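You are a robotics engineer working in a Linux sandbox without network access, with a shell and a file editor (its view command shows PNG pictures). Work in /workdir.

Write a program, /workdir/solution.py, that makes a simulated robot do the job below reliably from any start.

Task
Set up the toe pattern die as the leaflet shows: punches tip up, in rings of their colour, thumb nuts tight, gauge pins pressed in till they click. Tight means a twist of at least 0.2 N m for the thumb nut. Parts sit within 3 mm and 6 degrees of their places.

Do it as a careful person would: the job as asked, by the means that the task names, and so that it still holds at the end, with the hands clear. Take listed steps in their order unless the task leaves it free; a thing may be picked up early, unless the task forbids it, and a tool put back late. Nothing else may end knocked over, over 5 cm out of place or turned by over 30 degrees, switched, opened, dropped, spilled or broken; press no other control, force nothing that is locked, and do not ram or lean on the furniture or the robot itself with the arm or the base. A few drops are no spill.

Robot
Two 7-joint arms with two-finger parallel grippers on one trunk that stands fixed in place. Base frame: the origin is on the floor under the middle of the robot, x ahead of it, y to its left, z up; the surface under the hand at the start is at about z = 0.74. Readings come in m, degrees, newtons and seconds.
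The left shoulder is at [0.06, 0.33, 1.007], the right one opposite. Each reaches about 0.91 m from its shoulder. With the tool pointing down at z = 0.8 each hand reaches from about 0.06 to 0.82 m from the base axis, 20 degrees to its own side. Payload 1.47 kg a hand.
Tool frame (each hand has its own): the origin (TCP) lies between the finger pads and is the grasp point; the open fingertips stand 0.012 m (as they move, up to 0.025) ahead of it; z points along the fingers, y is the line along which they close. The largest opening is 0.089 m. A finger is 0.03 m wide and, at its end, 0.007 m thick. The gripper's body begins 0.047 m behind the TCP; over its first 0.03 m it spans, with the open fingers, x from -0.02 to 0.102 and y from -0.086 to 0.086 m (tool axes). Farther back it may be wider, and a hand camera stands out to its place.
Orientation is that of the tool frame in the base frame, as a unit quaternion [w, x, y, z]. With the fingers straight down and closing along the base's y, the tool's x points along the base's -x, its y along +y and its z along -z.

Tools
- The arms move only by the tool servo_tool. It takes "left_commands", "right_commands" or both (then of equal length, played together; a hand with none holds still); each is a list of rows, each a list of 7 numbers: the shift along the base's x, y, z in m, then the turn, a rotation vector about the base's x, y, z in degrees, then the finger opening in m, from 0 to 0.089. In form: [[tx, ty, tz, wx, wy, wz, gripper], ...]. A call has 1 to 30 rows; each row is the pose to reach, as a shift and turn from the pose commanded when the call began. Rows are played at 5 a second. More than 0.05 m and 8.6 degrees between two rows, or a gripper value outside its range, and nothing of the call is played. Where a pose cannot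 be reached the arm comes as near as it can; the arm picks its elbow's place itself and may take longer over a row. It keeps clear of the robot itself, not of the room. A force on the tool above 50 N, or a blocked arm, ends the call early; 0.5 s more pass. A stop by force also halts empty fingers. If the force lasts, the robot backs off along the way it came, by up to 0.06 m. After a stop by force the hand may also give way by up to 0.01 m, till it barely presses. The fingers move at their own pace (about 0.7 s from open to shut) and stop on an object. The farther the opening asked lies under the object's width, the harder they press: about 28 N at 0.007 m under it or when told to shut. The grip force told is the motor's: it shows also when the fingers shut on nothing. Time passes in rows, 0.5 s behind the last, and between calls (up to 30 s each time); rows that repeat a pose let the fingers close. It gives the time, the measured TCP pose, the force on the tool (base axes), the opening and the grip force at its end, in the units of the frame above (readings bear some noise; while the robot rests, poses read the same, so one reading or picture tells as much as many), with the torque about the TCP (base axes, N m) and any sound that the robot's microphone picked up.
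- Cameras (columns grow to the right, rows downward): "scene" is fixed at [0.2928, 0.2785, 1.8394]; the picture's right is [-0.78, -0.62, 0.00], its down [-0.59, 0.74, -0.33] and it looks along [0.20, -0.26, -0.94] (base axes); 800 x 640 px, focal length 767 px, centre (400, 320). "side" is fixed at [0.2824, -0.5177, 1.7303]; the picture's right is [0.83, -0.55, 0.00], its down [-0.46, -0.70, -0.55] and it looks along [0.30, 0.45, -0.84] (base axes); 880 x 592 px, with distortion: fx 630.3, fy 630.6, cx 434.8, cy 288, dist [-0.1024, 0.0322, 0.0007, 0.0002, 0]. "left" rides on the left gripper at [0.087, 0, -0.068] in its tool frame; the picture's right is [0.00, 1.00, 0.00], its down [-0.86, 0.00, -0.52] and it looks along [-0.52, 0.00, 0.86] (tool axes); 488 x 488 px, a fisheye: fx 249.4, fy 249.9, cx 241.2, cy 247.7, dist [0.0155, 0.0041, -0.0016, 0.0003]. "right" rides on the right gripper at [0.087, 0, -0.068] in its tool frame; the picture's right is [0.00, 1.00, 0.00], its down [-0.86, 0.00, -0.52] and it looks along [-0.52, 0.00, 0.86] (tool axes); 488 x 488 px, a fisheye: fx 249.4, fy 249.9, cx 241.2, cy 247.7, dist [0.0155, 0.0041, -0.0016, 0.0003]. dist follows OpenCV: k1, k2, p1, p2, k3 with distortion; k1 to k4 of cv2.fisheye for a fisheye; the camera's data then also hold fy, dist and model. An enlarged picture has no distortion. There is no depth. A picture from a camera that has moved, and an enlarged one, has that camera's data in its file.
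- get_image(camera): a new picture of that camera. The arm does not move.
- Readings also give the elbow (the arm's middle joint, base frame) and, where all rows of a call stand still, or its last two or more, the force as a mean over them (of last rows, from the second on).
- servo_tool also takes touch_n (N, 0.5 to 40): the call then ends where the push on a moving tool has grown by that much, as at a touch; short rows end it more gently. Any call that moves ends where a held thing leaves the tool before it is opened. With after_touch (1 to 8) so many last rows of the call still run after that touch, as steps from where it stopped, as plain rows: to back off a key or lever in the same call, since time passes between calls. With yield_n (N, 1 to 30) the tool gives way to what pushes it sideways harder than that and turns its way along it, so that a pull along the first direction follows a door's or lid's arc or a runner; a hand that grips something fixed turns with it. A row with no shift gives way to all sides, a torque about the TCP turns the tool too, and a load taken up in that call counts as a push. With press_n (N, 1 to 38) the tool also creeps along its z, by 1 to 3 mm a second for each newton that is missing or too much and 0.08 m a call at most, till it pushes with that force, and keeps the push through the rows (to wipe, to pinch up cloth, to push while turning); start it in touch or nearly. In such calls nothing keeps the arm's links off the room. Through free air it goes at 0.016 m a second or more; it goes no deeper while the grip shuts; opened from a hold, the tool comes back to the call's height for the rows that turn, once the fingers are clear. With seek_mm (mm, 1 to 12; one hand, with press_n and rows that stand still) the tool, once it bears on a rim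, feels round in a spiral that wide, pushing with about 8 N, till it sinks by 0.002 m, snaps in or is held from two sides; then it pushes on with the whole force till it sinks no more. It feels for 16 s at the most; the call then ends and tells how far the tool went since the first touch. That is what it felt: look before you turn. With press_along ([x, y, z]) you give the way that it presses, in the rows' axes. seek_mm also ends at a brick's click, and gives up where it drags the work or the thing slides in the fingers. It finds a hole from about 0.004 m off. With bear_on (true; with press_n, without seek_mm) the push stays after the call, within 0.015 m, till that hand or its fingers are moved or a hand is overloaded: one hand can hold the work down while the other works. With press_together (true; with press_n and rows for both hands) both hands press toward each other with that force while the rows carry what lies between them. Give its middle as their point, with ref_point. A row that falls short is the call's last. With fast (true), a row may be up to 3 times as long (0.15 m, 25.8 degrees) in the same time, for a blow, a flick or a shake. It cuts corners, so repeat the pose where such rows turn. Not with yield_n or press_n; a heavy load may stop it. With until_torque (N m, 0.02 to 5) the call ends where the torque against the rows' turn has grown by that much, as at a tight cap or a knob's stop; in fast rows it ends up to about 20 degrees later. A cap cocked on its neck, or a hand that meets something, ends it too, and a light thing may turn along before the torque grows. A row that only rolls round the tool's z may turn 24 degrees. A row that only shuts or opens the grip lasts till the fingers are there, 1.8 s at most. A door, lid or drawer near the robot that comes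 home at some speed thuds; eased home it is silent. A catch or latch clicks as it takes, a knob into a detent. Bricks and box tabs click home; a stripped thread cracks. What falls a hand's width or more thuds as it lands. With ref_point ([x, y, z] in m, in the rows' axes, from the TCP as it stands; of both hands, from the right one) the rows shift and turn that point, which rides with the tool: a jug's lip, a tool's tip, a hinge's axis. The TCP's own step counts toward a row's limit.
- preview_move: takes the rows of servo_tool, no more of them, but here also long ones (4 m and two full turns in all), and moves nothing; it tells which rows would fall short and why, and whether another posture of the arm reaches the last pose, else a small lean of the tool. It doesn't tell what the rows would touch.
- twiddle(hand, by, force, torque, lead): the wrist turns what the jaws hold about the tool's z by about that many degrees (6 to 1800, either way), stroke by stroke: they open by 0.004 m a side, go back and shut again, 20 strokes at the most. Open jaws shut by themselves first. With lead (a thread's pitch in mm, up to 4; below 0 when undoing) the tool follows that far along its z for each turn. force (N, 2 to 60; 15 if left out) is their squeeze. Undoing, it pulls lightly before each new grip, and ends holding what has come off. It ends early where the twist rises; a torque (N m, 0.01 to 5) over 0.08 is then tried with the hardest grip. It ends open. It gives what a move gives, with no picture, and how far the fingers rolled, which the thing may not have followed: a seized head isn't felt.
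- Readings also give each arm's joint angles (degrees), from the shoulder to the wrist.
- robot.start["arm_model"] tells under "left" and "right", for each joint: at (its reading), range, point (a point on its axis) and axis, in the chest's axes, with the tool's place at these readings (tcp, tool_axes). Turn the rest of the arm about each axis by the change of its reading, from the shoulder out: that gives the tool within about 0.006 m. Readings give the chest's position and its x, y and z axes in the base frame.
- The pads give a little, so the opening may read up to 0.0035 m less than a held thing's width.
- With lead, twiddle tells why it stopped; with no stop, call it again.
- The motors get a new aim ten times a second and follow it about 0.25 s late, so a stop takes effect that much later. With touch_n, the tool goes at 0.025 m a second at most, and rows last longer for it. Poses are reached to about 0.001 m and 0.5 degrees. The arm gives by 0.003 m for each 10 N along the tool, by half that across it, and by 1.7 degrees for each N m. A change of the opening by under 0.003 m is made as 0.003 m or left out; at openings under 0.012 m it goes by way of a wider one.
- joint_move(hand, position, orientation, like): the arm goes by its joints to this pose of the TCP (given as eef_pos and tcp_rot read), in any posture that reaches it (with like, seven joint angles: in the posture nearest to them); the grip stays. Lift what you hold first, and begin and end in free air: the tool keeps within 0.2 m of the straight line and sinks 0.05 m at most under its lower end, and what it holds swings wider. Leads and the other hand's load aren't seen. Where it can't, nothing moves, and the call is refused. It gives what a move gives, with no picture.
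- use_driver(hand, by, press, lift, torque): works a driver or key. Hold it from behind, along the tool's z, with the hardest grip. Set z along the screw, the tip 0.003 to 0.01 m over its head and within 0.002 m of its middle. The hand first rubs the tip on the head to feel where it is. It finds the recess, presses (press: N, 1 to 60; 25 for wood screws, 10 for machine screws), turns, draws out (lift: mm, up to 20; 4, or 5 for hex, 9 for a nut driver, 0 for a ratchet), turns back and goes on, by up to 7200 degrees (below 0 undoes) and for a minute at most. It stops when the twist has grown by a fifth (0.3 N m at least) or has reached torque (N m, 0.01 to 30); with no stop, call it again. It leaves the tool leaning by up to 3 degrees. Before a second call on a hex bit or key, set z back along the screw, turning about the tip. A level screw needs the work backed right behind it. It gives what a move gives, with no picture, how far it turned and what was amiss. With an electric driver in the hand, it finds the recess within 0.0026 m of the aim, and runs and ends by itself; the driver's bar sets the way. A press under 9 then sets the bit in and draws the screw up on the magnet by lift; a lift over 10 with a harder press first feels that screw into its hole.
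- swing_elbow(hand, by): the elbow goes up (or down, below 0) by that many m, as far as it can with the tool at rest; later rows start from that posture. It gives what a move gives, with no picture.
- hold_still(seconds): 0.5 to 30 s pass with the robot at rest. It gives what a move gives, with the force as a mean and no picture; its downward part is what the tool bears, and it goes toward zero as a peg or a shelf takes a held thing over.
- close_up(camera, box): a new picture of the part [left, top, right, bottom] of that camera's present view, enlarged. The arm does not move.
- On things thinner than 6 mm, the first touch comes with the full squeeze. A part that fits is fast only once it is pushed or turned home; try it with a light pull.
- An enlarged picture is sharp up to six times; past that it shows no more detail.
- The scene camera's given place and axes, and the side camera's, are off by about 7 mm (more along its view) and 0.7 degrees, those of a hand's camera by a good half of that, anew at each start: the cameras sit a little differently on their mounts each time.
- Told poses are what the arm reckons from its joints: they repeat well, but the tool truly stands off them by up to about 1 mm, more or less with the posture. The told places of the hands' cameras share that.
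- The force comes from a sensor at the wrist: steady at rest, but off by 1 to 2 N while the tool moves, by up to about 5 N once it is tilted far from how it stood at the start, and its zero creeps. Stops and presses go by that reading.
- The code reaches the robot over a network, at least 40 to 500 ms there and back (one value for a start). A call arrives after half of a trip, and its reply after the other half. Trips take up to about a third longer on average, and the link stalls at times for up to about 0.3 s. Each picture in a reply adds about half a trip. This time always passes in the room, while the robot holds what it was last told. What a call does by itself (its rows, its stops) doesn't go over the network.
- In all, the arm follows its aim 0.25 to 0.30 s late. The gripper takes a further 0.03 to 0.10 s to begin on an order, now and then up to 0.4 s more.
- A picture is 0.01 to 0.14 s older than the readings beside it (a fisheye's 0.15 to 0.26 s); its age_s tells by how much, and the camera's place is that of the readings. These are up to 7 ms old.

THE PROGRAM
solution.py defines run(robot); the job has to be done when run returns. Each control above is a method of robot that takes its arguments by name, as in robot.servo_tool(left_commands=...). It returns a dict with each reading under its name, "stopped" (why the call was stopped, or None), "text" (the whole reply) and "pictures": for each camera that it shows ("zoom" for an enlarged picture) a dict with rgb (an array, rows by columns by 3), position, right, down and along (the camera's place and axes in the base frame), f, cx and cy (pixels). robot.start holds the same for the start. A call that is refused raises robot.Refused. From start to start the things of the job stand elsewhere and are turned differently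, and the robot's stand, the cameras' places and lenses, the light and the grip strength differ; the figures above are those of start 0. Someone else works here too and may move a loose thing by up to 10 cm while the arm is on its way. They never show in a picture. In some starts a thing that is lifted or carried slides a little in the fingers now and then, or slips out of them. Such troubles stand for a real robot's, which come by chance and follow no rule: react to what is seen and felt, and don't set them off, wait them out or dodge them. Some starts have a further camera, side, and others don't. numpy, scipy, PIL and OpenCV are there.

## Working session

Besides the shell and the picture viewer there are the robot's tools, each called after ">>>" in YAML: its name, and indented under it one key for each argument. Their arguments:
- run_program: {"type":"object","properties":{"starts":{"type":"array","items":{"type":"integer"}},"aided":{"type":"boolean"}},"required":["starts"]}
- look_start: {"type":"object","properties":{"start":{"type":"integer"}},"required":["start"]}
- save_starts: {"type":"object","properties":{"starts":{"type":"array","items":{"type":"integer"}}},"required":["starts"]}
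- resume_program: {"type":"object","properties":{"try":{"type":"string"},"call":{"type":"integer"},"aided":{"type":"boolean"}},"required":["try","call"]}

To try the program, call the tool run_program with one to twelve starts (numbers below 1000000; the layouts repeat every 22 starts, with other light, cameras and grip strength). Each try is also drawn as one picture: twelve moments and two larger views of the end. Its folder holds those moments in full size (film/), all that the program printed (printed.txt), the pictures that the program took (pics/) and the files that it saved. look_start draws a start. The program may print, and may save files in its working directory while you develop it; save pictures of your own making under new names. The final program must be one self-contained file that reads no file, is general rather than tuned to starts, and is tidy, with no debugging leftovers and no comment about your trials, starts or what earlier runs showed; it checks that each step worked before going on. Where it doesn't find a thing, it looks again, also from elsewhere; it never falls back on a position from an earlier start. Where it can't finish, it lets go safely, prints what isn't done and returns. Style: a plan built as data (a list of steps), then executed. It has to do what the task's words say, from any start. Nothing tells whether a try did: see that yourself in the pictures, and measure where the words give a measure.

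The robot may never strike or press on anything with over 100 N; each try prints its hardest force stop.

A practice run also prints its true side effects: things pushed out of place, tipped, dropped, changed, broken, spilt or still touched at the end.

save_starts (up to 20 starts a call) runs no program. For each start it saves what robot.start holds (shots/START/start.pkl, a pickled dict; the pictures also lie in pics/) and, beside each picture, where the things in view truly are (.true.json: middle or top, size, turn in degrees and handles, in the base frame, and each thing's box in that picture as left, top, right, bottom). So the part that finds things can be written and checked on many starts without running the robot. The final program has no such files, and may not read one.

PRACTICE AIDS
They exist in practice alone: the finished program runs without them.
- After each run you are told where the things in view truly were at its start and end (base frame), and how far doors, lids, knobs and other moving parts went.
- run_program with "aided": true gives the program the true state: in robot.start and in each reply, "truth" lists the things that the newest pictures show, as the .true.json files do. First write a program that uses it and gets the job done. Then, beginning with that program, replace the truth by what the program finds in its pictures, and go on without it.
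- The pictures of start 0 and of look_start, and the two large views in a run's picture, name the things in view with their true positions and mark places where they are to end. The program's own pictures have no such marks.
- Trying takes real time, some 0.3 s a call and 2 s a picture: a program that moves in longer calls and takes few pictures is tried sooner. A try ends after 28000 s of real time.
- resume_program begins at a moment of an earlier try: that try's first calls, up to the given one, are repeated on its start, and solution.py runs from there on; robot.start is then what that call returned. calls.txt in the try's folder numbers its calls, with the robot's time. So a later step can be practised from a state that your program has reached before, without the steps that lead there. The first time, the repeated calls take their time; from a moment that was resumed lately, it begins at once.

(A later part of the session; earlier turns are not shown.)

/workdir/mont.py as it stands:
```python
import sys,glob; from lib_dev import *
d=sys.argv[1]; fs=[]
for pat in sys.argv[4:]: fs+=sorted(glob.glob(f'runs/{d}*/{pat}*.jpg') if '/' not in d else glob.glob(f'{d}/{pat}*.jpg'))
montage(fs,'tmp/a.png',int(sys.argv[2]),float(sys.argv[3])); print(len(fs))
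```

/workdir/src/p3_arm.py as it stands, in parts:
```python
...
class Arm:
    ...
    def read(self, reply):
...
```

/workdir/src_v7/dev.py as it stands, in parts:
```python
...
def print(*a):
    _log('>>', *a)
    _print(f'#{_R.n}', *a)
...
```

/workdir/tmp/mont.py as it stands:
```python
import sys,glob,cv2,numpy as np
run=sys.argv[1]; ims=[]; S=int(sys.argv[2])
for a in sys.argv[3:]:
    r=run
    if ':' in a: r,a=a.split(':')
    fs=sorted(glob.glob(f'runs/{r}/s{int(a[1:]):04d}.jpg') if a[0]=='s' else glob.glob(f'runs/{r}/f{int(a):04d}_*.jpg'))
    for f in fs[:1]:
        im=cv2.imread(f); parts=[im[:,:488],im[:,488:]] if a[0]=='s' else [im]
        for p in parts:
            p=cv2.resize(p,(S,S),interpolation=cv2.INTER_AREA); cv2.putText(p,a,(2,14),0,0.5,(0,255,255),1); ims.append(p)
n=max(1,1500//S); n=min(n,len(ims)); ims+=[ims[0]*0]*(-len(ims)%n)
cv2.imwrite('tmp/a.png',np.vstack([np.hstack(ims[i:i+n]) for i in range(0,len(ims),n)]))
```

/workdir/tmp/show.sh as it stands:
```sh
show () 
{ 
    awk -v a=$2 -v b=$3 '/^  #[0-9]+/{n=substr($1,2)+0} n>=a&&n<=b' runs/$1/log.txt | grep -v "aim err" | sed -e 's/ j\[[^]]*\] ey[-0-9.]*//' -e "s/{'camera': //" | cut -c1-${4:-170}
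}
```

>>> run_program:
  starts: [2050,2051,2101,2104]

```text
start 2050: the program ran to its end; ended at 1419 s after 468 calls; force stops 0; side effects: none; picture: runs/037_start2050/film.png
truly, at the start (base frame, m): backing plate middle [0.523, 0.196, 0.762], turned -97.0 degrees; punch holder middle [0.612, 0.185, 0.769], turned -97.0 degrees; stripper plate middle [0.434, 0.206, 0.763], turned -97.0 degrees; large punch middle [0.548, -0.326, 0.765], turned -94.0 degrees; medium punch middle [0.515, -0.243, 0.765], turned -94.0 degrees; medium punch middle [0.545, -0.366, 0.765], turned -94.0 degrees; medium punch middle [0.591, -0.289, 0.765], turned -94.0 degrees; medium punch middle [0.502, -0.402, 0.765], turned -94.0 degrees; small punch middle [0.512, -0.283, 0.765], turned -94.0 degrees; small punch middle [0.509, -0.323, 0.765], turned -94.0 degrees; small punch middle [0.505, -0.362, 0.765], turned -94.0 degrees; small punch middle [0.555, -0.246, 0.765], turned -94.0 degrees; small punch middle [0.551, -0.286, 0.765], turned -94.0 degrees; small punch middle [0.542, -0.405, 0.765], turned -94.0 degrees; urethane spring middle [0.714, -0.38, 0.748], turned 37.0 degrees; urethane spring middle [0.702, -0.507, 0.748], turned 34.0 degrees
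truly, at the end (base frame, m): backing plate middle [0.617, -0.06, 0.762], turned -90.0 degrees; punch holder middle [0.617, -0.06, 0.773], turned -90.0 degrees; stripper plate middle [0.617, -0.06, 0.801], turned -90.0 degrees; large punch middle [0.617, -0.06, 0.784], turned -57.0 degrees; medium punch middle [0.636, -0.06, 0.784], turned -75.0 degrees; medium punch middle [0.616, -0.023, 0.784], turned -60.0 degrees; medium punch middle [0.617, -0.098, 0.784], turned -75.0 degrees; medium punch middle [0.598, -0.06, 0.784], turned -76.0 degrees; small punch middle [0.631, -0.04, 0.784], turned 1.0 degrees; small punch middle [0.617, -0.117, 0.784], turned -3.0 degrees; small punch middle [0.617, -0.003, 0.784], turned 0.0 degrees; small punch middle [0.631, -0.08, 0.784], turned -30.0 degrees; small punch middle [0.603, -0.081, 0.784], turned 1.0 degrees; small punch middle [0.603, -0.041, 0.784], turned -30.0 degrees; urethane spring middle [0.617, -0.142, 0.79], turned 98.0 degrees; urethane spring middle [0.617, 0.022, 0.79], turned 109.0 degrees
#468 DONE t=1419

start 2051: the program ran to its end; ended at 1243 s after 521 calls; force stops 0; side effects: none; picture: runs/037_start2051/film.png
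truly, at the start (base frame, m): backing plate middle [0.578, 0.304, 0.762], turned -69.0 degrees; punch holder middle [0.661, 0.337, 0.769], turned -69.0 degrees; stripper plate middle [0.494, 0.271, 0.763], turned -69.0 degrees; large punch middle [0.622, -0.3, 0.765], turned -90.0 degrees; medium punch middle [0.582, -0.22, 0.765], turned -90.0 degrees; medium punch middle [0.622, -0.34, 0.765], turned -90.0 degrees; medium punch middle [0.662, -0.26, 0.765], turned -90.0 degrees; medium punch middle [0.582, -0.38, 0.765], turned -90.0 degrees; small punch middle [0.582, -0.26, 0.765], turned -90.0 degrees; small punch middle [0.582, -0.3, 0.765], turned -90.0 degrees; small punch middle [0.582, -0.34, 0.765], turned -90.0 degrees; small punch middle [0.622, -0.22, 0.765], turned -90.0 degrees; small punch middle [0.622, -0.26, 0.765], turned -90.0 degrees; small punch middle [0.622, -0.38, 0.765], turned -90.0 degrees; urethane spring middle [0.743, -0.176, 0.748], turned 121.0 degrees; urethane spring middle [0.851, -0.249, 0.748], turned -76.0 degrees
truly, at the end (base frame, m): backing plate middle [0.667, -0.01, 0.762], turned -90.0 degrees; punch holder middle [0.666, -0.01, 0.773], turned -90.0 degrees; stripper plate middle [0.667, -0.011, 0.801], turned -90.0 degrees; large punch middle [0.666, -0.01, 0.784], turned -60.0 degrees; medium punch middle [0.686, -0.01, 0.784], turned -74.0 degrees; medium punch middle [0.666, 0.029, 0.784], turned -60.0 degrees; medium punch middle [0.666, -0.048, 0.784], turned -60.0 degrees; medium punch middle [0.647, -0.01, 0.784], turned 12.0 degrees; small punch middle [0.681, 0.01, 0.784], turned -70.0 degrees; small punch middle [0.666, -0.067, 0.784], turned -18.0 degrees; small punch middle [0.667, 0.047, 0.784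], turned 0.0 degrees; small punch middle [0.652, 0.01, 0.784], turned -30.0 degrees; small punch middle [0.653, -0.03, 0.784], turned 15.0 degrees; small punch middle [0.68, -0.029, 0.784], turned -15.0 degrees; urethane spring middle [0.667, 0.072, 0.79], turned 166.0 degrees; urethane spring middle [0.667, -0.093, 0.79], turned 9.0 degrees
#133 Setback: the medium punch slipped out of the fingers
#147 found medium punch [620.0, -159.0, 744.0] tilt 90
#355 Setback: the spring slipped out of the fingers
#369 found spring [791.0, -233.0, 748.0] tilt 0
#521 DONE t=1242

start 2101: the program ran to its end; ended at 1403 s after 652 calls; force stops 0; side effects: none; picture: runs/037_start2101/film.png
truly, at the start (base frame, m): backing plate middle [0.648, 0.322, 0.762], turned -102.0 degrees; punch holder middle [0.736, 0.303, 0.769], turned -102.0 degrees; stripper plate middle [0.56, 0.34, 0.763], turned -102.0 degrees; large punch middle [0.687, -0.299, 0.765], turned -100.0 degrees; medium punch middle [0.662, -0.213, 0.765], turned -100.0 degrees; medium punch middle [0.68, -0.339, 0.765], turned -100.0 degrees; medium punch middle [0.733, -0.267, 0.765], turned -100.0 degrees; medium punch middle [0.633, -0.371, 0.765], turned -100.0 degrees; small punch middle [0.655, -0.253, 0.765], turned -100.0 degrees; small punch middle [0.647, -0.292, 0.765], turned -100.0 degrees; small punch middle [0.64, -0.331, 0.765], turned -100.0 degrees; small punch middle [0.701, -0.221, 0.765], turned -100.0 degrees; small punch middle [0.694, -0.26, 0.765], turned -100.0 degrees; small punch middle [0.672, -0.378, 0.765], turned -100.0 degrees; urethane spring middle [0.599, 0.062, 0.748], turned 146.0 degrees; urethane spring middle [0.502, -0.207, 0.748], turned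 93.0 degrees
truly, at the end (base frame, m): backing plate middle [0.717, 0.039, 0.762], turned -90.0 degrees; punch holder middle [0.717, 0.039, 0.773], turned -90.0 degrees; stripper plate middle [0.717, 0.041, 0.801], turned -90.0 degrees; large punch middle [0.717, 0.039, 0.784], turned -74.0 degrees; medium punch middle [0.717, 0.078, 0.784], turned -75.0 degrees; medium punch middle [0.698, 0.04, 0.784], turned -89.0 degrees; medium punch middle [0.717, 0.001, 0.784], turned 44.0 degrees; medium punch middle [0.736, 0.04, 0.784], turned -75.0 degrees; small punch middle [0.731, 0.06, 0.784], turned -75.0 degrees; small punch middle [0.717, 0.097, 0.784], turned -25.0 degrees; small punch middle [0.717, -0.017, 0.784], turned -84.0 degrees; small punch middle [0.703, 0.019, 0.784], turned -73.0 degrees; small punch middle [0.703, 0.06, 0.784], turned -39.0 degrees; small punch middle [0.731, 0.019, 0.784], turned -44.0 degrees; urethane spring middle [0.717, 0.122, 0.79], turned 104.0 degrees; urethane spring middle [0.717, -0.042, 0.79], turned 122.0 degrees
#199 Setback: the medium punch does not go in
#371 Setback: the fingers missed the spring
#386 found spring [541.0, -6.0, 748.0] tilt 1
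#652 DONE t=1403

start 2104: the program ran to its end; ended at 1133 s after 461 calls; force stops 0; side effects: none; picture: runs/037_start2104/film.png
truly, at the start (base frame, m): backing plate middle [0.527, 0.37, 0.762], turned -121.0 degrees; punch holder middle [0.604, 0.324, 0.769], turned -121.0 degrees; stripper plate middle [0.449, 0.416, 0.763], turned -121.0 degrees; large punch middle [0.492, -0.271, 0.765], turned -90.0 degrees; medium punch middle [0.452, -0.192, 0.765], turned -90.0 degrees; medium punch middle [0.493, -0.311, 0.765], turned -90.0 degrees; medium punch middle [0.532, -0.231, 0.765], turned -90.0 degrees; medium punch middle [0.453, -0.352, 0.765], turned -90.0 degrees; small punch middle [0.452, -0.232, 0.765], turned -90.0 degrees; small punch middle [0.452, -0.272, 0.765], turned -90.0 degrees; small punch middle [0.453, -0.312, 0.765], turned -90.0 degrees; small punch middle [0.492, -0.191, 0.765], turned -90.0 degrees; small punch middle [0.492, -0.231, 0.765], turned -90.0 degrees; small punch middle [0.493, -0.351, 0.765], turned -90.0 degrees; urethane spring middle [0.484, 0.047, 0.748], turned -148.0 degrees; urethane spring middle [0.406, -0.092, 0.748], turned -158.0 degrees
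truly, at the end (base frame, m): backing plate middle [0.617, 0.04, 0.762], turned -90.0 degrees; punch holder middle [0.617, 0.04, 0.773], turned -90.0 degrees; stripper plate middle [0.617, 0.04, 0.801], turned -90.0 degrees; large punch middle [0.617, 0.04, 0.784], turned -57.0 degrees; medium punch middle [0.598, 0.04, 0.784], turned -88.0 degrees; medium punch middle [0.617, 0.078, 0.784], turned -60.0 degrees; medium punch middle [0.617, 0.002, 0.784], turned -74.0 degrees; medium punch middle [0.636, 0.04, 0.784], turned -59.0 degrees; small punch middle [0.618, -0.017, 0.784], turned -14.0 degrees; small punch middle [0.631, 0.06, 0.784], turned 1.0 degrees; small punch middle [0.617, 0.097, 0.784], turned 0.0 degrees; small punch middle [0.603, 0.02, 0.784], turned 1.0 degrees; small punch middle [0.603, 0.06, 0.784], turned -29.0 degrees; small punch middle [0.631, 0.02, 0.784], turned -30.0 degrees; urethane spring middle [0.617, 0.122, 0.79], turned -178.0 degrees; urethane spring middle [0.617, -0.042, 0.79], turned -129.0 degrees
#461 DONE t=1133
```

```bash
cd /workdir; cat > tmp/taps.py <<'E'
import sys,re,glob
for run in sorted(sum((glob.glob(f'runs/{a}_start*') for a in sys.argv[1:]),[])):
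    out=[]; n=None
    for l in open(run+'/log.txt'):
        if l.startswith('==== state') and 'state f' not in l: out.append('|'+l.split()[2].lstrip('0')+':')
        if '-- let_down' in l: out.append(-1); n=len(out)-1
        elif n is not None and 'touch_n' in l: out[n]+=1
        elif 'close_up' in l or l.startswith('>>'): n=None
    ex=[int(x) for x in re.findall(r'-- excess (\d+)',open(run+'/log.txt').read())]
    print(run[5:],''.join(str(x)+('' if isinstance(x,str) else ' ') for x in out),'excess',sorted(ex)[-4:])
E
python3 tmp/taps.py 036 037; . tmp/show.sh; show 037_start2101 140 200 170 | grep -v "servo r 3  p" | cut -c1-150| head -70
```

```text
036_start2048 |:1 |1:1 |2:2 |3:1 |4:1 |5:1 |6:1 |7:1 |8:1 |9:1 |10:1 |11:1 |12:1 |13:0  excess []
036_start2049 |:1 |1:1 1 |2:1 |3:1 |4:1 |5:1 |6:1 |7:4 |8:2 |9:1 |10:2 |11:1 |12:1 |13:1 |14:1 1 |15:1 |16:1 |17:1 |18:1 |19:2  excess []
036_start2050 |:1 |1:1 |2:1 |3:7 7 1 1 1 |4:2 |5:2 |6:2 |7:1 |8:1 |9:1 |10:2 |11:2 |12:2 |13:1 |14:1 1 1 |15:1 |16:1 |17:1 1 1 |18: excess []
036_start2051 |:1 |1:1 |2:1 |3:2 |4:2 |5:1 |6:1 |7:1 |8:7 7 7 2 1 |9:1 |10:2 |11:1 |12:1 |13:1 |14:1 |15:1 |16:1 1 1 |17:1 |18:2 |19:1  excess []
036_start2052 |:2 |1:1 |2:1 |3:1 |4:1 |5:2 |6:2 |7:1 |8:2 |9:2 |10:1 |11:1 |12:1 |13:1 |14:1 |15:1 |16:1 1 |17:2 |18:1 1 |19:1 2  excess []
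036_start2053 |:1 |1:1 |2:1 |3:1 |4:2 |5:1 |6:1 |7:1 |8:3 |9:1 |10:1 |11:1 |12:1 |13:1 |14:1 1 1 |15:1 |16:1 |17:1 1 1 2 |18:1 1 |19:1 1  excess []
037_start2050 |:1 |1:1 |2:1 |3:1 |4:2 |5:2 |6:2 |7:1 |8:2 |9:2 |10:1 |11:2 |12:2 |13:1 |14:1 |15:1 |16:1 |17:2 |18:1 |19:1  excess [10, 12, 27]
037_start2051 |:1 |1:1 |2:2 |3:1 |4:2 |5:1 |6:2 |7:1 |8:2 |9:1 |10:1 |11:1 |12:1 |13:1 |14:1 |15:1 |16:1 |17:1 |18:1 |19:1 1  excess [31, 48]
037_start2101 |:1 |1:1 |2:2 |3:1 |4:1 |5:1 |6:2 1 1 1 1 1 |7:1 |8:1 |9:1 |10:1 |11:1 |12:1 |13:1 |14:1 |15:5 |16:1 6 |17:1 1 |18:1 1 |19:7 7 1  excess [50, 76]
037_start2104 |:1 |1:1 |2:1 |3:1 |4:2 |5:1 |6:2 |7:1 |8:1 |9:1 |10:2 |11:2 |12:1 |13:1 |14:1 |15:1 |16:1 |17:1 |18:1 |19:1  excess [2, 16]
  #141 t254 servo r 10 {'touch_n': 5} p[693.4, 38.6, 812.3] g8.0 F[-0.1, -0.1, -0.4] 
  #143 t257 servo r 4  p[693.2, 38.7, 857.7] g12.9 F[0.0, -0.2, -0.6] 
  #144 close_up 'right', 'box': [193, 194, 304, 325]}
    f0144_110_medium_punch sup 0.52/128 at [698.7, 39.27, 762.69] yaw -0.62 d [-0.24, -0.18, -1.81, -0.35, -0.75, 0.0]
  #145 t259 servo r 1  p[693.6, 38.9, 873.8] g12.9 F[0.4, 0.0, 0.0] 
  #146 t262 servo r 8  p[692.9, 33.6, 873.9] g12.9 F[-0.1, -0.2, -0.5] 
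  #147 close_up 'right', 'box': [188, 181, 302, 310]}
    f0147_111_medium_punch sup 0.66/126 at [698.38, 39.04, 761.45] yaw -0.62 d [-0.56, -0.42, -3.05, 0.14, -0.35, 0.0]
==== state 05 at call 147, real 326 s, cpu 17 s
  -- choose medium punch at [665.5, -214.0, 745.2] right att [4.0, 19.0, -0.0] gap 8/20 cost 12.9  cpu 0.1
  #148 t266 servo r 11  p[662.7, -214.6, 839.2] g20.0 F[0.1, 0.0, -0.6] 
  #149 close_up 'right', 'box': [182, 82, 458, 370]}
    f0149_112_block sup 0.96/136 at [687.6, -299.85, 739.6] yaw -10.94 d [-1.76, 0.04, -0.64, 0.21, -0.09, 0.18]
  #150 close_up 'right', 'box': [215, 245, 271, 318]}
    f0150_113_large_punch sup 0.38/131 at [664.47, -213.81, 744.59] yaw -10.94 d [0.97, 0.09, -0.01, -0.13, -0.03, -0.0]
    f0150_114_medium_punch sup 0.62/143 at [663.47, -213.89, 744.53] yaw -10.94 d [-0.0, -0.19, -0.07, 0.06, -0.03, 0.0]
    f0150_115_small_punch sup 0.27/147 at [662.58, -213.98, 744.67] yaw -10.94 d [-0.85, -0.44, 0.07, -0.02, -0.1, -0.0]
  #151 t267 servo r 2  p[660.2, -213.4, 815.3] g20.0 F[0.0, -0.4, -0.4] 
  #152 t269 servo r 6 {'touch_n': 5} p[660.2, -214.1, 793.2] g20.0 F[-0.1, -0.5, -0.1] 
  #155 t278 servo r 30  p[701.2, 3.8, 843.4] g8.0 F[0.1, -0.1, -0.4] 
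  #156 t282 servo r 13  p[715.3, 76.2, 852.5] g8.0 F[-0.1, -0.1, -0.6] 
  #157 close_up 'right', 'box': [184, 246, 306, 384]}
    f0157_116_medium_punch sup 0.48/132 at [718.19, 77.3, 803.9] yaw 29.37 d [-0.35, -0.43, -0.03, -0.01, 0.21, 0.0]
  #158 close_up 'right', 'box': [131, 180, 414, 384]}
    f0158_117_punch_holder sup 0.56/362 at [718.11, 39.82, 764.55] yaw -0.56 d [0.56, 0.34, 0.55, 0.23, 0.04, -0.14]
  -- let_down target [718.48, 77.82, 764.7] drop 0.0 att [29.2, 19.0, 0.3] hold [-12.62, 0.04, 47.02, 173.6, 22.69, 28.96]
  #159 t284 servo r 5 {'touch_n': 6} p[715.3, 76.2, 835.7] g8.0 F[-0.3, -0.2, -0.6] 
  #161 t288 servo r 10 {'touch_n': 5} p[715.6, 76.1, 813.8] g8.0 F[-0.2, -0.4, -0.1] 
  #163 t291 servo r 4  p[716.0, 76.3, 858.5] g12.9 F[-0.3, -0.5, -0.2] 
  #164 close_up 'right', 'box': [194, 225, 299, 343]}
    f0164_118_medium_punch sup 0.54/137 at [718.44, 77.16, 762.68] yaw 14.44 d [-0.21, -0.64, -2.02, -0.6, -0.32, 0.0]
==== state 06 at call 164, real 365 s, cpu 18 s
  -- choose medium punch at [734.5, -268.2, 744.6] right att [19.0, 7.0, -0.0] gap 8/20 cost 8.6  cpu 0.1
  #165 t293 servo r 1  p[715.0, 76.1, 874.6] g12.9 F[-0.2, -0.3, -0.1] 
  #166 t297 servo r 13  p[728.7, -270.5, 837.8] g20.0 F[-0.3, -0.3, -0.1] 
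  #167 close_up 'right', 'box': [87, 159, 432, 427]}
    f0167_119_block sup 0.90/115 at [687.54, -299.23, 739.18] yaw -10.85 d [-0.18, 0.59, -0.42, 0.06, 0.07, 0.09]
  #168 close_up 'right', 'box': [209, 211, 275, 299]}
    f0168_120_large_punch sup 0.43/129 at [735.11, -267.31, 744.11] yaw -10.85 d [0.72, 0.3, -0.07, 0.05, 0.06, 0.0]
    f0168_121_medium_punch sup 0.70/135 at [734.2, -267.66, 744.08] yaw -10.85 d [-0.1, -0.22, -0.1, 0.07, 0.0, 0.0]
    f0168_122_small_punch sup 0.28/141 at [733.38, -267.97, 744.27] yaw -10.85 d [-0.86, -0.67, 0.09, 0.07, -0.0, -0.0]
  #169 t299 servo r 2  p[728.2, -270.1, 813.9] g20.0 F[0.2, -0.3, 0.0] 
  #170 t301 servo r 6 {'touch_n': 5} p[728.1, -269.7, 792.0] g20.0 F[-0.2, -0.4, -0.2] 
  #173 t310 servo r 30  p[717.9, -103.3, 821.2] g8.0 F[-0.2, -0.1, -0.5] 
  #174 t315 servo r 20  p[711.6, -1.4, 851.9] g8.0 F[-0.1, -0.5, -0.4] 
  #175 close_up 'right', 'box': [180, 222, 311, 378]}
    f0175_123_medium_punch sup 0.69/127 at [716.66, 0.99, 804.22] yaw 29.70 d [-0.81, -0.35, 0.24, -0.29, 0.28, 0.0]
  #176 close_up 'right', 'box': [40, 104, 358, 333]}
    f0176_124_punch_holder sup 0.65/408 at [718.51, 39.4, 764.51] yaw -0.48 d [0.96, -0.08, 0.51, 0.03, 0.03, -0.06]
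  -- let_down target [718.19, 1.4, 764.49] drop 0.0 att [29.5, 7.2, 0.1] hold [-0.4, 0.29, 48.23, 171.67, 45.97, 10.76]
  #177 t317 servo r 5 {'touch_n': 6} p[713.6, -1.6, 834.5] g8.0 F[-0.4, -0.6, -0.6] 
  #179 t320 servo r 10 {'touch_n': 5} p[713.5, -1.0, 828.9] g8.0 F[0.1, 0.0, 0.0] ["stopped in row 6 (right hand): the force on the tool changed by as
  #181 t323 servo r 10 {'touch_n': 5} p[712.4, -1.4, 827.4] g8.0 F[-0.1, -0.7, -0.5] ["stopped in row 6 (right hand): the force on the tool changed by
  #182 t325 servo r 9  p[711.5, 1.6, 851.9] g8.0 F[-0.2, -0.4, -0.5] 
  #183 close_up 'right', 'box': [181, 224, 311, 379]}
    f0183_125_medium_punch sup 0.39/134 at [732.7, 0.92, 804.04] yaw -0.68 d [-3.77, -0.17, -3.77, 0.03, 2.27, -0.02]
    f0183_126_medium_punch sup 0.43/135 at [729.25, 1.04, 802.87] yaw -0.69 d [-0.71, -0.09, -3.54, 0.21, -0.7, -0.1]
    f0183_127_medium_punch sup 0.67/133 at [715.67, 1.34, 800.7] yaw -0.70 d [-7.87, 0.05, -2.31, 0.22, 10.89, -0.04]
    f0183_128_medium_punch sup 0.69/129 at [716.6, 1.35, 802.51] yaw -0.69 d [-0.47, 0.06, -1.48, 0.22, -0.13, 0.0]
    f0183_129_medium_punch sup 0.62/126 at [718.03, 1.32, 805.27] yaw -0.68 d [6.49, 0.05, 2.06, 0.12, -10.62, 0.02]
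    f0183_130_medium_punch sup 0.43/138 at [704.04, 1.19, 810.7] yaw -0.68 d [-3.24, -0.25, 3.23, -0.4, 1.08, -0.18]
    f0183_131_medium_punch sup 0.25/174 at [696.06, 1.68, 820.0] yaw -0.69 d [-9.96, 0.13, 5.9, 0.07, 6.82, 0.06]
  #184 close_up 'right', 'box': [41, 190, 355, 306]}
    f0184_132_punch_holder sup 0.69/410 at [718.44, 39.37, 764.69] yaw -0.55 d [0.89, -0.1, 0.69, 0.03, 0.07, -0.13]
  -- let_down target [718.08, 1.38, 764.67] drop 0.0 att [-0.5, 7.0, -0.1] hold [-0.02, 0.21, 48.28, 171.91, 46.06, 10.67]
  #185 t328 servo r 5 {'touch_n': 6} p[712.3, 1.5, 835.0] g8.0 F[0.1, -0.2, -0.5] 
  #187 t331 servo r 10 {'touch_n': 5} p[712.0, 2.2, 827.8] g8.0 F[-0.4, 0.0, -0.7] ["stopped in row 6 (right hand): the force on the tool changed by a
  #188 t333 servo r 9  p[711.7, -1.1, 852.7] g8.0 F[-0.4, -0.3, -0.5] 
  #189 close_up 'right', 'box': [181, 223, 311, 378]}
    f0189_133_medium_punch sup 0.40/141 at [731.65, 9.52, 806.15] yaw 29.35 d [-2.09, -0.27, -3.36, 0.03, 0.11, -0.02]
```

```bash
cd /workdir; . tmp/show.sh; show 037_start2101 0 28 170 | grep "_die\|close_up\|servo r" | cut -c1-140; grep -c . runs/037_start2101/log.txt; grep "_die\|_punch_holder\|_block" runs/037_start2101/log.txt | awk '{print $1,$3,$5,$6,$7,$9}' | sed -n '20,200p' | awk 'NR%3==0' | head -40
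```

```text
  #7 t17 servo r 20  p[440.1, -312.8, 1059.5] g88.8 F[-0.2, -0.2, 0.2] 
  #8 t20 servo r 10  p[460.2, -330.5, 1040.0] g88.8 F[-0.4, 0.0, -0.3] 
    f0010_001_die sup 0.91/207 at [726.54, 38.89, 741.01] yaw -0.28 d [0.54, 0.89, 1.01, -0.27, -0.08, -0.28]
    f0010_002_die sup 0.56/207 at [726.93, 56.57, 740.24] yaw -0.11 d [0.93, -11.43, 0.24, 0.03, -0.15, -0.11]
    f0010_003_die sup 0.61/207 at [726.7, 20.65, 740.66] yaw -0.11 d [0.7, 12.65, 0.66, 0.03, -0.1, -0.11]
  #11 t22 servo r 5  p[459.2, -280.6, 1039.8] g88.8 F[0.1, -0.1, 0.1] 
  #13 close_up 'left', 'box': [52, 30, 346, 339]}
  #15 close_up 'left', 'box': [59, 30, 399, 293]}
  #17 close_up 'left', 'box': [136, 30, 370, 327]}
  #19 close_up 'left', 'box': [66, 46, 371, 297]}
    f0019_004_die sup 0.94/199 at [723.3, 38.65, 739.6] yaw -0.23 d [-3.24, -0.26, -0.4, -0.39, -0.28, 0.06]
    f0019_005_die sup 0.96/188 at [725.94, 38.67, 738.86] yaw -0.09 d [-0.6, -0.22, -1.14, -0.35, -0.12, 0.2]
    f0019_006_die sup 0.99/188 at [725.1, 40.8, 739.11] yaw -0.11 d [-1.45, 1.91, -0.89, 0.17, -0.22, 0.18]
    f0019_007_die sup 0.99/188 at [726.02, 38.6, 739.41] yaw -0.17 d [-0.52, -0.29, -0.59, -0.32, -0.36, 0.11]
    f0019_008_die sup 0.94/199 at [724.27, 39.63, 740.68] yaw -0.37 d [-0.27, 0.21, 0.68, -0.31, -0.41, -0.12]
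    f0019_009_die sup 0.96/188 at [724.71, 39.39, 739.76] yaw -0.22 d [0.17, -0.03, -0.24, -0.19, -0.0, 0.02]
    f0019_010_die sup 0.99/188 at [724.51, 39.39, 740.03] yaw -0.25 d [-0.03, -0.03, 0.03, 0.05, -0.08, 0.0]
    f0019_011_die sup 0.99/188 at [724.57, 39.51, 739.84] yaw -0.27 d [0.03, 0.09, -0.16, -0.12, -0.26, -0.02]
  #21 t48 servo r 16  p[660.0, 12.3, 925.3] g88.8 F[-0.2, -0.2, 0.0] 
  #22 close_up 'right', 'box': [82, 34, 317, 331]}
  #23 t52 servo r 16  p[660.0, 12.1, 925.0] g88.8 F[-0.1, -0.2, -0.3] 
  #24 close_up 'right', 'box': [69, 30, 425, 275]}
  #25 t56 servo r 16  p[660.3, 12.5, 925.2] g88.8 F[0.1, -0.3, 0.3] 
  #26 close_up 'right', 'box': [155, 47, 448, 340]}
  #27 t61 servo r 19  p[600.2, 13.0, 935.4] g88.8 F[0.0, -0.3, -0.1] 
  #28 close_up 'right', 'box': [115, 30, 420, 279]}
    f0028_012_die sup 0.98/188 at [725.05, 37.4, 740.46] yaw -0.32 d [-1.48, -1.5, 0.46, -0.28, -0.56, -0.03]
    f0028_013_die sup 0.70/188 at [728.03, 39.51, 740.86] yaw -0.34 d [1.49, 0.63, 0.86, 0.5, -0.22, -0.05]
    f0028_014_die sup 0.71/199 at [722.27, 41.74, 740.9] yaw -0.27 d [-4.28, 2.83, 0.9, 0.43, -2.24, 0.01]
    f0028_015_die sup 0.93/199 at [727.99, 39.85, 741.67] yaw -0.43 d [1.45, 0.97, 1.67, 0.29, -0.76, -0.15]
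    f0028_016_die sup 0.98/188 at [725.5, 39.78, 739.86] yaw -0.46 d [0.06, 0.05, -0.14, 0.1, -0.34, 0.03]
    f0028_017_die sup 0.70/188 at [725.56, 39.27, 739.77] yaw -0.48 d [0.12, -0.46, -0.23, 0.24, 0.04, 0.01]
    f0028_018_die sup 0.88/199 at [725.72, 39.17, 739.05] yaw -0.31 d [0.28, -0.56, -0.95, 0.16, 0.13, 0.18]
    f0028_019_die sup 0.92/199 at [725.55, 39.67, 739.89] yaw -0.59 d [0.11, -0.05, -0.11, 0.05, -0.38, -0.1]
1354
f0031_024_block 0.56/144 [684.27, -321.66, 739.55] -11.04
f0031_039_punch_holder 0.16/521 [591.77, -535.82, 760.0] -90.58
f0031_042_punch_holder 0.17/521 [578.14, -549.78, 740.03] -90.53
f0072_086_punch_holder 0.87/512 [736.79, 303.0, 760.11] -12.20
f0086_089_punch_holder 0.98/481 [717.34, 39.43, 764.26] -0.29
f0110_097_block 0.94/135 [689.35, -300.66, 740.48] -10.93
f0138_109_punch_holder 0.65/442 [717.95, 39.24, 764.47] -0.62
f0167_119_block 0.90/115 [687.54, -299.23, 739.18] -10.85
f0190_140_punch_holder 0.66/407 [718.55, 39.43, 764.49] -0.45
f0215_154_block 0.90/144 [688.68, -299.34, 740.52] -11.14
f0221_171_block 0.89/144 [688.23, -299.78, 740.05] -11.01
f0257_209_block 0.91/134 [688.49, -300.31, 739.97] -11.00
f0284_221_punch_holder 0.68/383 [718.5, 39.46, 764.66] -0.40
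f0311_230_block 0.96/126 [688.8, -300.39, 740.56] -11.02
f0338_242_punch_holder 0.75/240 [717.98, 39.62, 764.68] -0.51
f0397_255_die 0.95/137 [724.43, 40.02, 740.22] -0.23
f0482_269_die 0.69/133 [725.19, 39.71, 740.15] -0.27
f0563_284_die 0.83/115 [725.98, 40.56, 740.11] -0.58
f0598_297_die 0.71/102 [728.49, 40.52, 740.29] -0.48
```

```bash
cd /workdir; python3 tmp/mont.py 037_start2101 490 176 175 183 598 158 144; . tmp/show.sh; show 037_start2101 590 652 170 | grep -v "servo r 3  p" | cut -c1-130| head -48
```

```text
  #590 close_up 'right', 'box': [174, 217, 458, 420]}
    f0590_294_block sup 1.00/84 at [687.61, -298.91, 739.65] yaw -10.97 d [-2.1, 0.59, -1.16, 0.24, -0.06, -0.02]
  #591 close_up 'right', 'box': [208, 235, 276, 322]}
    f0591_295_gauge_pin sup 0.76/102 at [741.4, -228.16, 744.54] yaw -10.97 d [-0.66, -0.3, -0.11, 0.21, 0.12, 0.0]
  #592 t1318 servo r 2  p[736.9, -229.2, 837.7] g29.7 F[0.0, 0.1, -0.5] 
  #593 t1320 servo r 6 {'touch_n': 5} p[737.9, -228.9, 816.1] g29.7 F[0.0, 0.2, -0.8] 
  #596 t1330 servo r 30  p[768.9, -8.1, 854.4] g14.0 F[0.0, 0.0, -0.8] 
  #597 close_up 'right', 'box': [175, 235, 315, 388]}
    f0597_296_gauge_pin sup 0.78/107 at [772.09, -6.6, 782.88] yaw 29.37 d [-0.05, -0.22, 0.14, 0.13, 0.07, 0.0]
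  #598 close_up 'right', 'box': [30, 133, 353, 409]}
    f0598_297_die sup 0.71/102 at [728.49, 40.52, 740.29] yaw -0.48 d [3.43, 1.11, 0.29, -0.03, 0.03, -0.06]
  -- let_down target [775.61, -4.88, 747.79] drop 0.0 att [29.6, 19.2, -0.1] hold [-20.24, 0.23, 68.83, 173.62, 23.01, 29.5]
  #599 t1332 servo r 5 {'touch_n': 6} p[772.5, -6.0, 836.7] g14.0 F[-0.1, 0.6, -0.7] 
  #601 t1335 servo r 8 {'touch_n': 5} p[772.6, -6.1, 831.4] g14.0 F[0.1, 0.0, 0.4] ["stopped in row 5 (right hand): the force on t
  #603 t1338 servo r 8 {'touch_n': 5} p[771.7, -6.9, 831.1] g14.0 F[0.0, 0.3, 0.1] ["stopped in row 5 (right hand): the force on t
  #605 t1340 servo r 8 {'touch_n': 5} p[773.9, -5.6, 831.1] g14.0 F[0.0, 0.3, 0.2] ["stopped in row 5 (right hand): the force on t
  #607 t1343 servo r 8 {'touch_n': 5} p[771.7, -5.4, 831.4] g14.0 F[-0.3, -0.2, -0.2] ["stopped in row 5 (right hand): the force o
  #609 t1346 servo r 8 {'touch_n': 5} p[773.3, -6.6, 831.1] g14.0 F[-0.3, 0.0, -0.1] ["stopped in row 5 (right hand): the force on
  #611 t1349 servo r 8 {'touch_n': 5} p[770.3, -6.5, 830.1] g14.0 F[-0.3, 1.0, -1.0] ["stopped in row 6 (right hand): the force on
  #613 t1352 servo r 8 {'touch_n': 5} p[774.7, -4.9, 831.2] g14.0 F[0.0, 0.1, -0.6] ["stopped in row 5 (right hand): the force on 
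  #614 t1354 servo r 8  p[769.0, -6.9, 853.4] g14.0 F[0.3, -0.1, -0.7] 
  #615 close_up 'right', 'box': [177, 235, 316, 388]}
    f0615_298_gauge_pin sup 0.43/118 at [797.77, 8.8, 786.4] yaw 29.87 d [-3.85, -0.41, -3.6, -0.28, 1.14, 0.2]
    f0615_299_gauge_pin sup 0.39/127 at [793.29, 6.21, 784.82] yaw 29.86 d [2.22, -0.43, -2.53, -0.36, -2.82, 0.16]
    f0615_300_gauge_pin sup 0.44/131 at [778.3, -1.95, 779.55] yaw 29.86 d [-4.48, -0.04, -2.46, 0.25, 3.25, -0.06]
    f0615_301_gauge_pin sup 0.82/106 at [770.96, -5.87, 781.61] yaw 29.87 d [-1.58, 0.21, -0.15, 0.19, 1.37, -0.0]
    f0615_302_gauge_pin sup 0.78/106 at [771.19, -5.73, 782.52] yaw 29.90 d [9.17, 0.22, 1.59, 0.17, -10.46, 0.05]
    f0615_303_gauge_pin sup 0.28/104 at [765.59, -9.51, 788.62] yaw 29.91 d [10.61, -0.26, 7.42, 0.22, -13.06, 0.11]
    f0615_304_gauge_pin sup 0.29/84 at [741.93, -22.6, 799.39] yaw 29.84 d [-8.79, 0.18, 3.47, 0.43, 5.11, 0.31]
  #616 close_up 'right', 'box': [30, 132, 354, 411]}
    f0616_305_die sup 0.72/99 at [728.49, 40.7, 740.17] yaw -0.49 d [3.43, 1.29, 0.17, -0.01, 0.02, -0.07]
  -- let_down target [775.6, -4.71, 747.66] drop 0.0 att [29.7, 20.6, -0.3] hold [-21.68, 0.01, 68.32, 173.25, 23.02, 31.62]
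  #617 t1357 servo r 5 {'touch_n': 6} p[772.0, -6.4, 836.0] g14.0 F[0.3, 0.5, -1.0] 
  #619 t1359 servo r 8 {'touch_n': 5} p[772.1, -5.9, 831.1] g14.0 F[-0.2, 0.2, -0.2] ["stopped in row 4 (right hand): the force on
  #621 t1362 servo r 8 {'touch_n': 5} p[772.2, -6.3, 831.1] g14.0 F[0.3, 0.3, -0.1] ["stopped in row 6 (right hand): the force on 
  #623 t1365 servo r 8 {'touch_n': 5} p[773.7, -5.2, 831.1] g14.0 F[0.3, 0.3, -0.5] ["stopped in row 5 (right hand): the force on 
  #625 t1368 servo r 8 {'touch_n': 5} p[772.2, -5.5, 831.2] g14.0 F[0.5, 0.3, 0.0] ["stopped in row 6 (right hand): the force on t
  #627 t1371 servo r 8 {'touch_n': 5} p[773.1, -6.5, 830.9] g14.0 F[0.1, 0.7, -0.1] ["stopped in row 5 (right hand): the force on 
  #629 t1374 servo r 8 {'touch_n': 5} p[769.9, -6.5, 829.6] g14.0 F[0.1, 0.7, -0.7] ["stopped in row 5 (right hand): the force on 
  #631 t1377 servo r 8 {'touch_n': 5} p[774.4, -5.1, 831.1] g14.0 F[0.0, 0.4, 0.0] ["stopped in row 6 (right hand): the force on t
  #632 t1379 servo r 9  p[768.6, -5.3, 853.4] g14.0 F[0.1, 0.4, -0.8] 
  #633 close_up 'right', 'box': [177, 238, 315, 389]}
    f0633_306_gauge_pin sup 0.41/111 at [801.42, -6.26, 785.71] yaw -0.41 d [-4.04, -0.23, -4.21, -0.21, 1.76, 0.15]
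    f0633_307_gauge_pin sup 0.36/128 at [794.07, -6.14, 782.77] yaw -0.42 d [-0.38, -0.15, -3.56, -0.09, -0.34, 0.04]
    f0633_308_gauge_pin sup 0.48/112 at [773.68, -5.54, 777.1] yaw -0.42 d [-10.16, 0.3, -3.8, 0.2, 8.24, -0.03]
    f0633_309_gauge_pin sup 0.80/105 at [772.13, -5.55, 782.11] yaw -0.42 d [-0.1, 0.28, 0.29, 0.12, 0.76, 0.0]
    f0633_310_gauge_pin sup 0.83/103 at [772.26, -5.55, 782.75] yaw -0.42 d [10.43, 0.28, 2.03, 0.11, -11.05, 0.01]
    f0633_311_gauge_pin sup 0.32/81 at [750.21, -5.5, 794.85] yaw -0.42 d [-4.68, 0.15, 7.3, 0.1, 1.5, 0.05]
```

View /workdir/tmp/a.png

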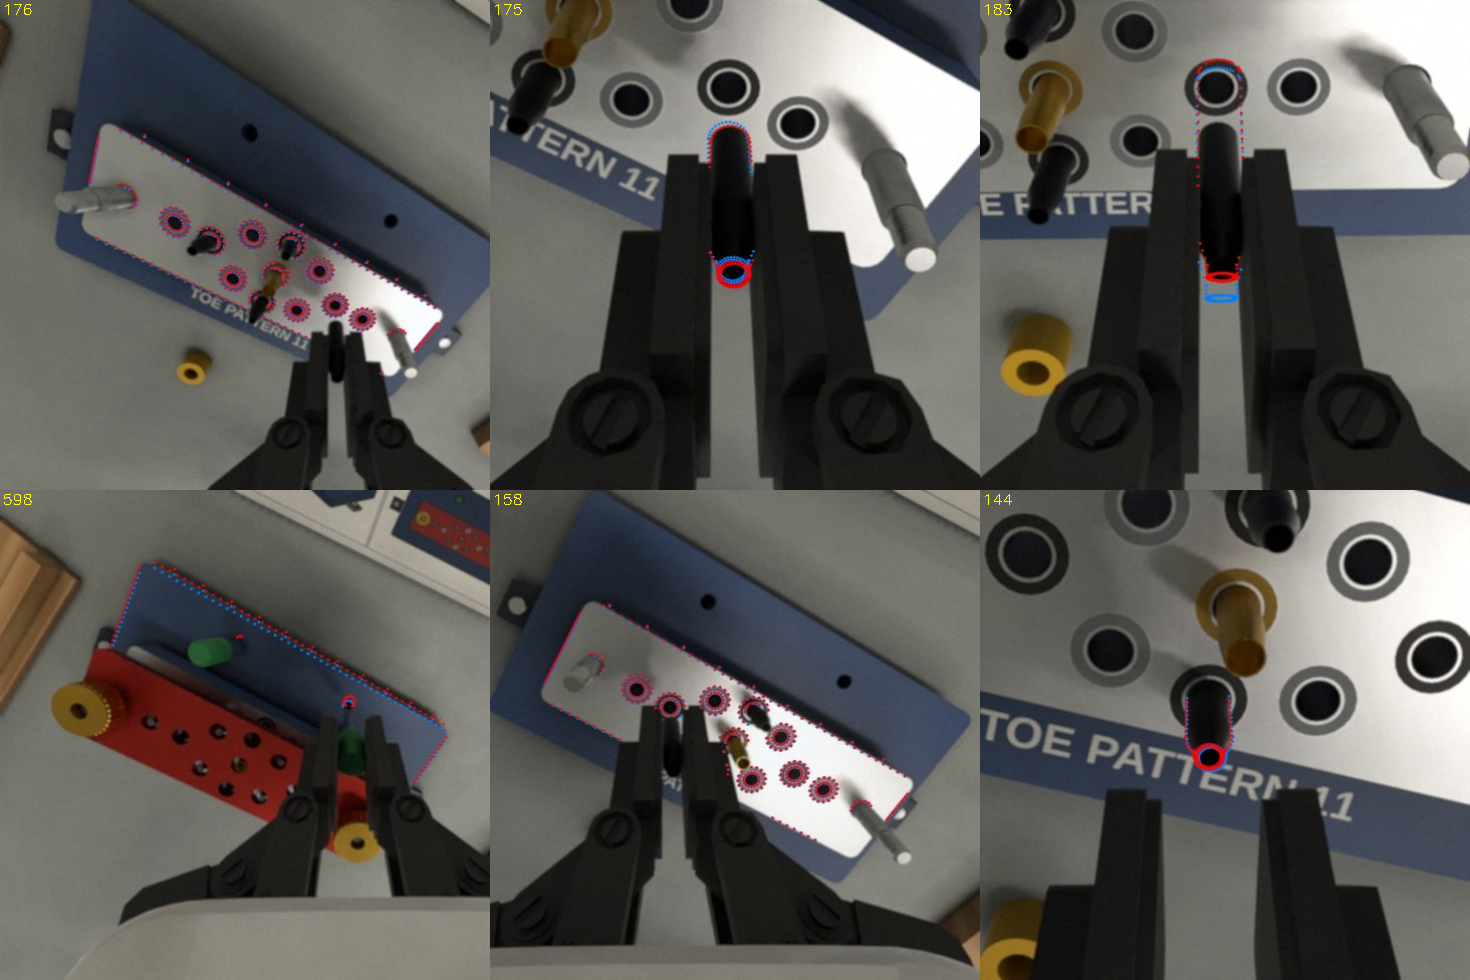

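```bash
cd /workdir; python3 - <<'E'
import cv2,glob,numpy as np
fs=sorted(glob.glob('runs/037_start2101/f0028_01[6-9]*.jpg'))
ims=[cv2.resize(cv2.imread(f),(740,740),interpolation=cv2.INTER_CUBIC) for f in fs]
cv2.imwrite('tmp/a.png',np.vstack([np.hstack(ims[:2]),np.hstack(ims[2:])]))
E
```

```text
(no output)
```

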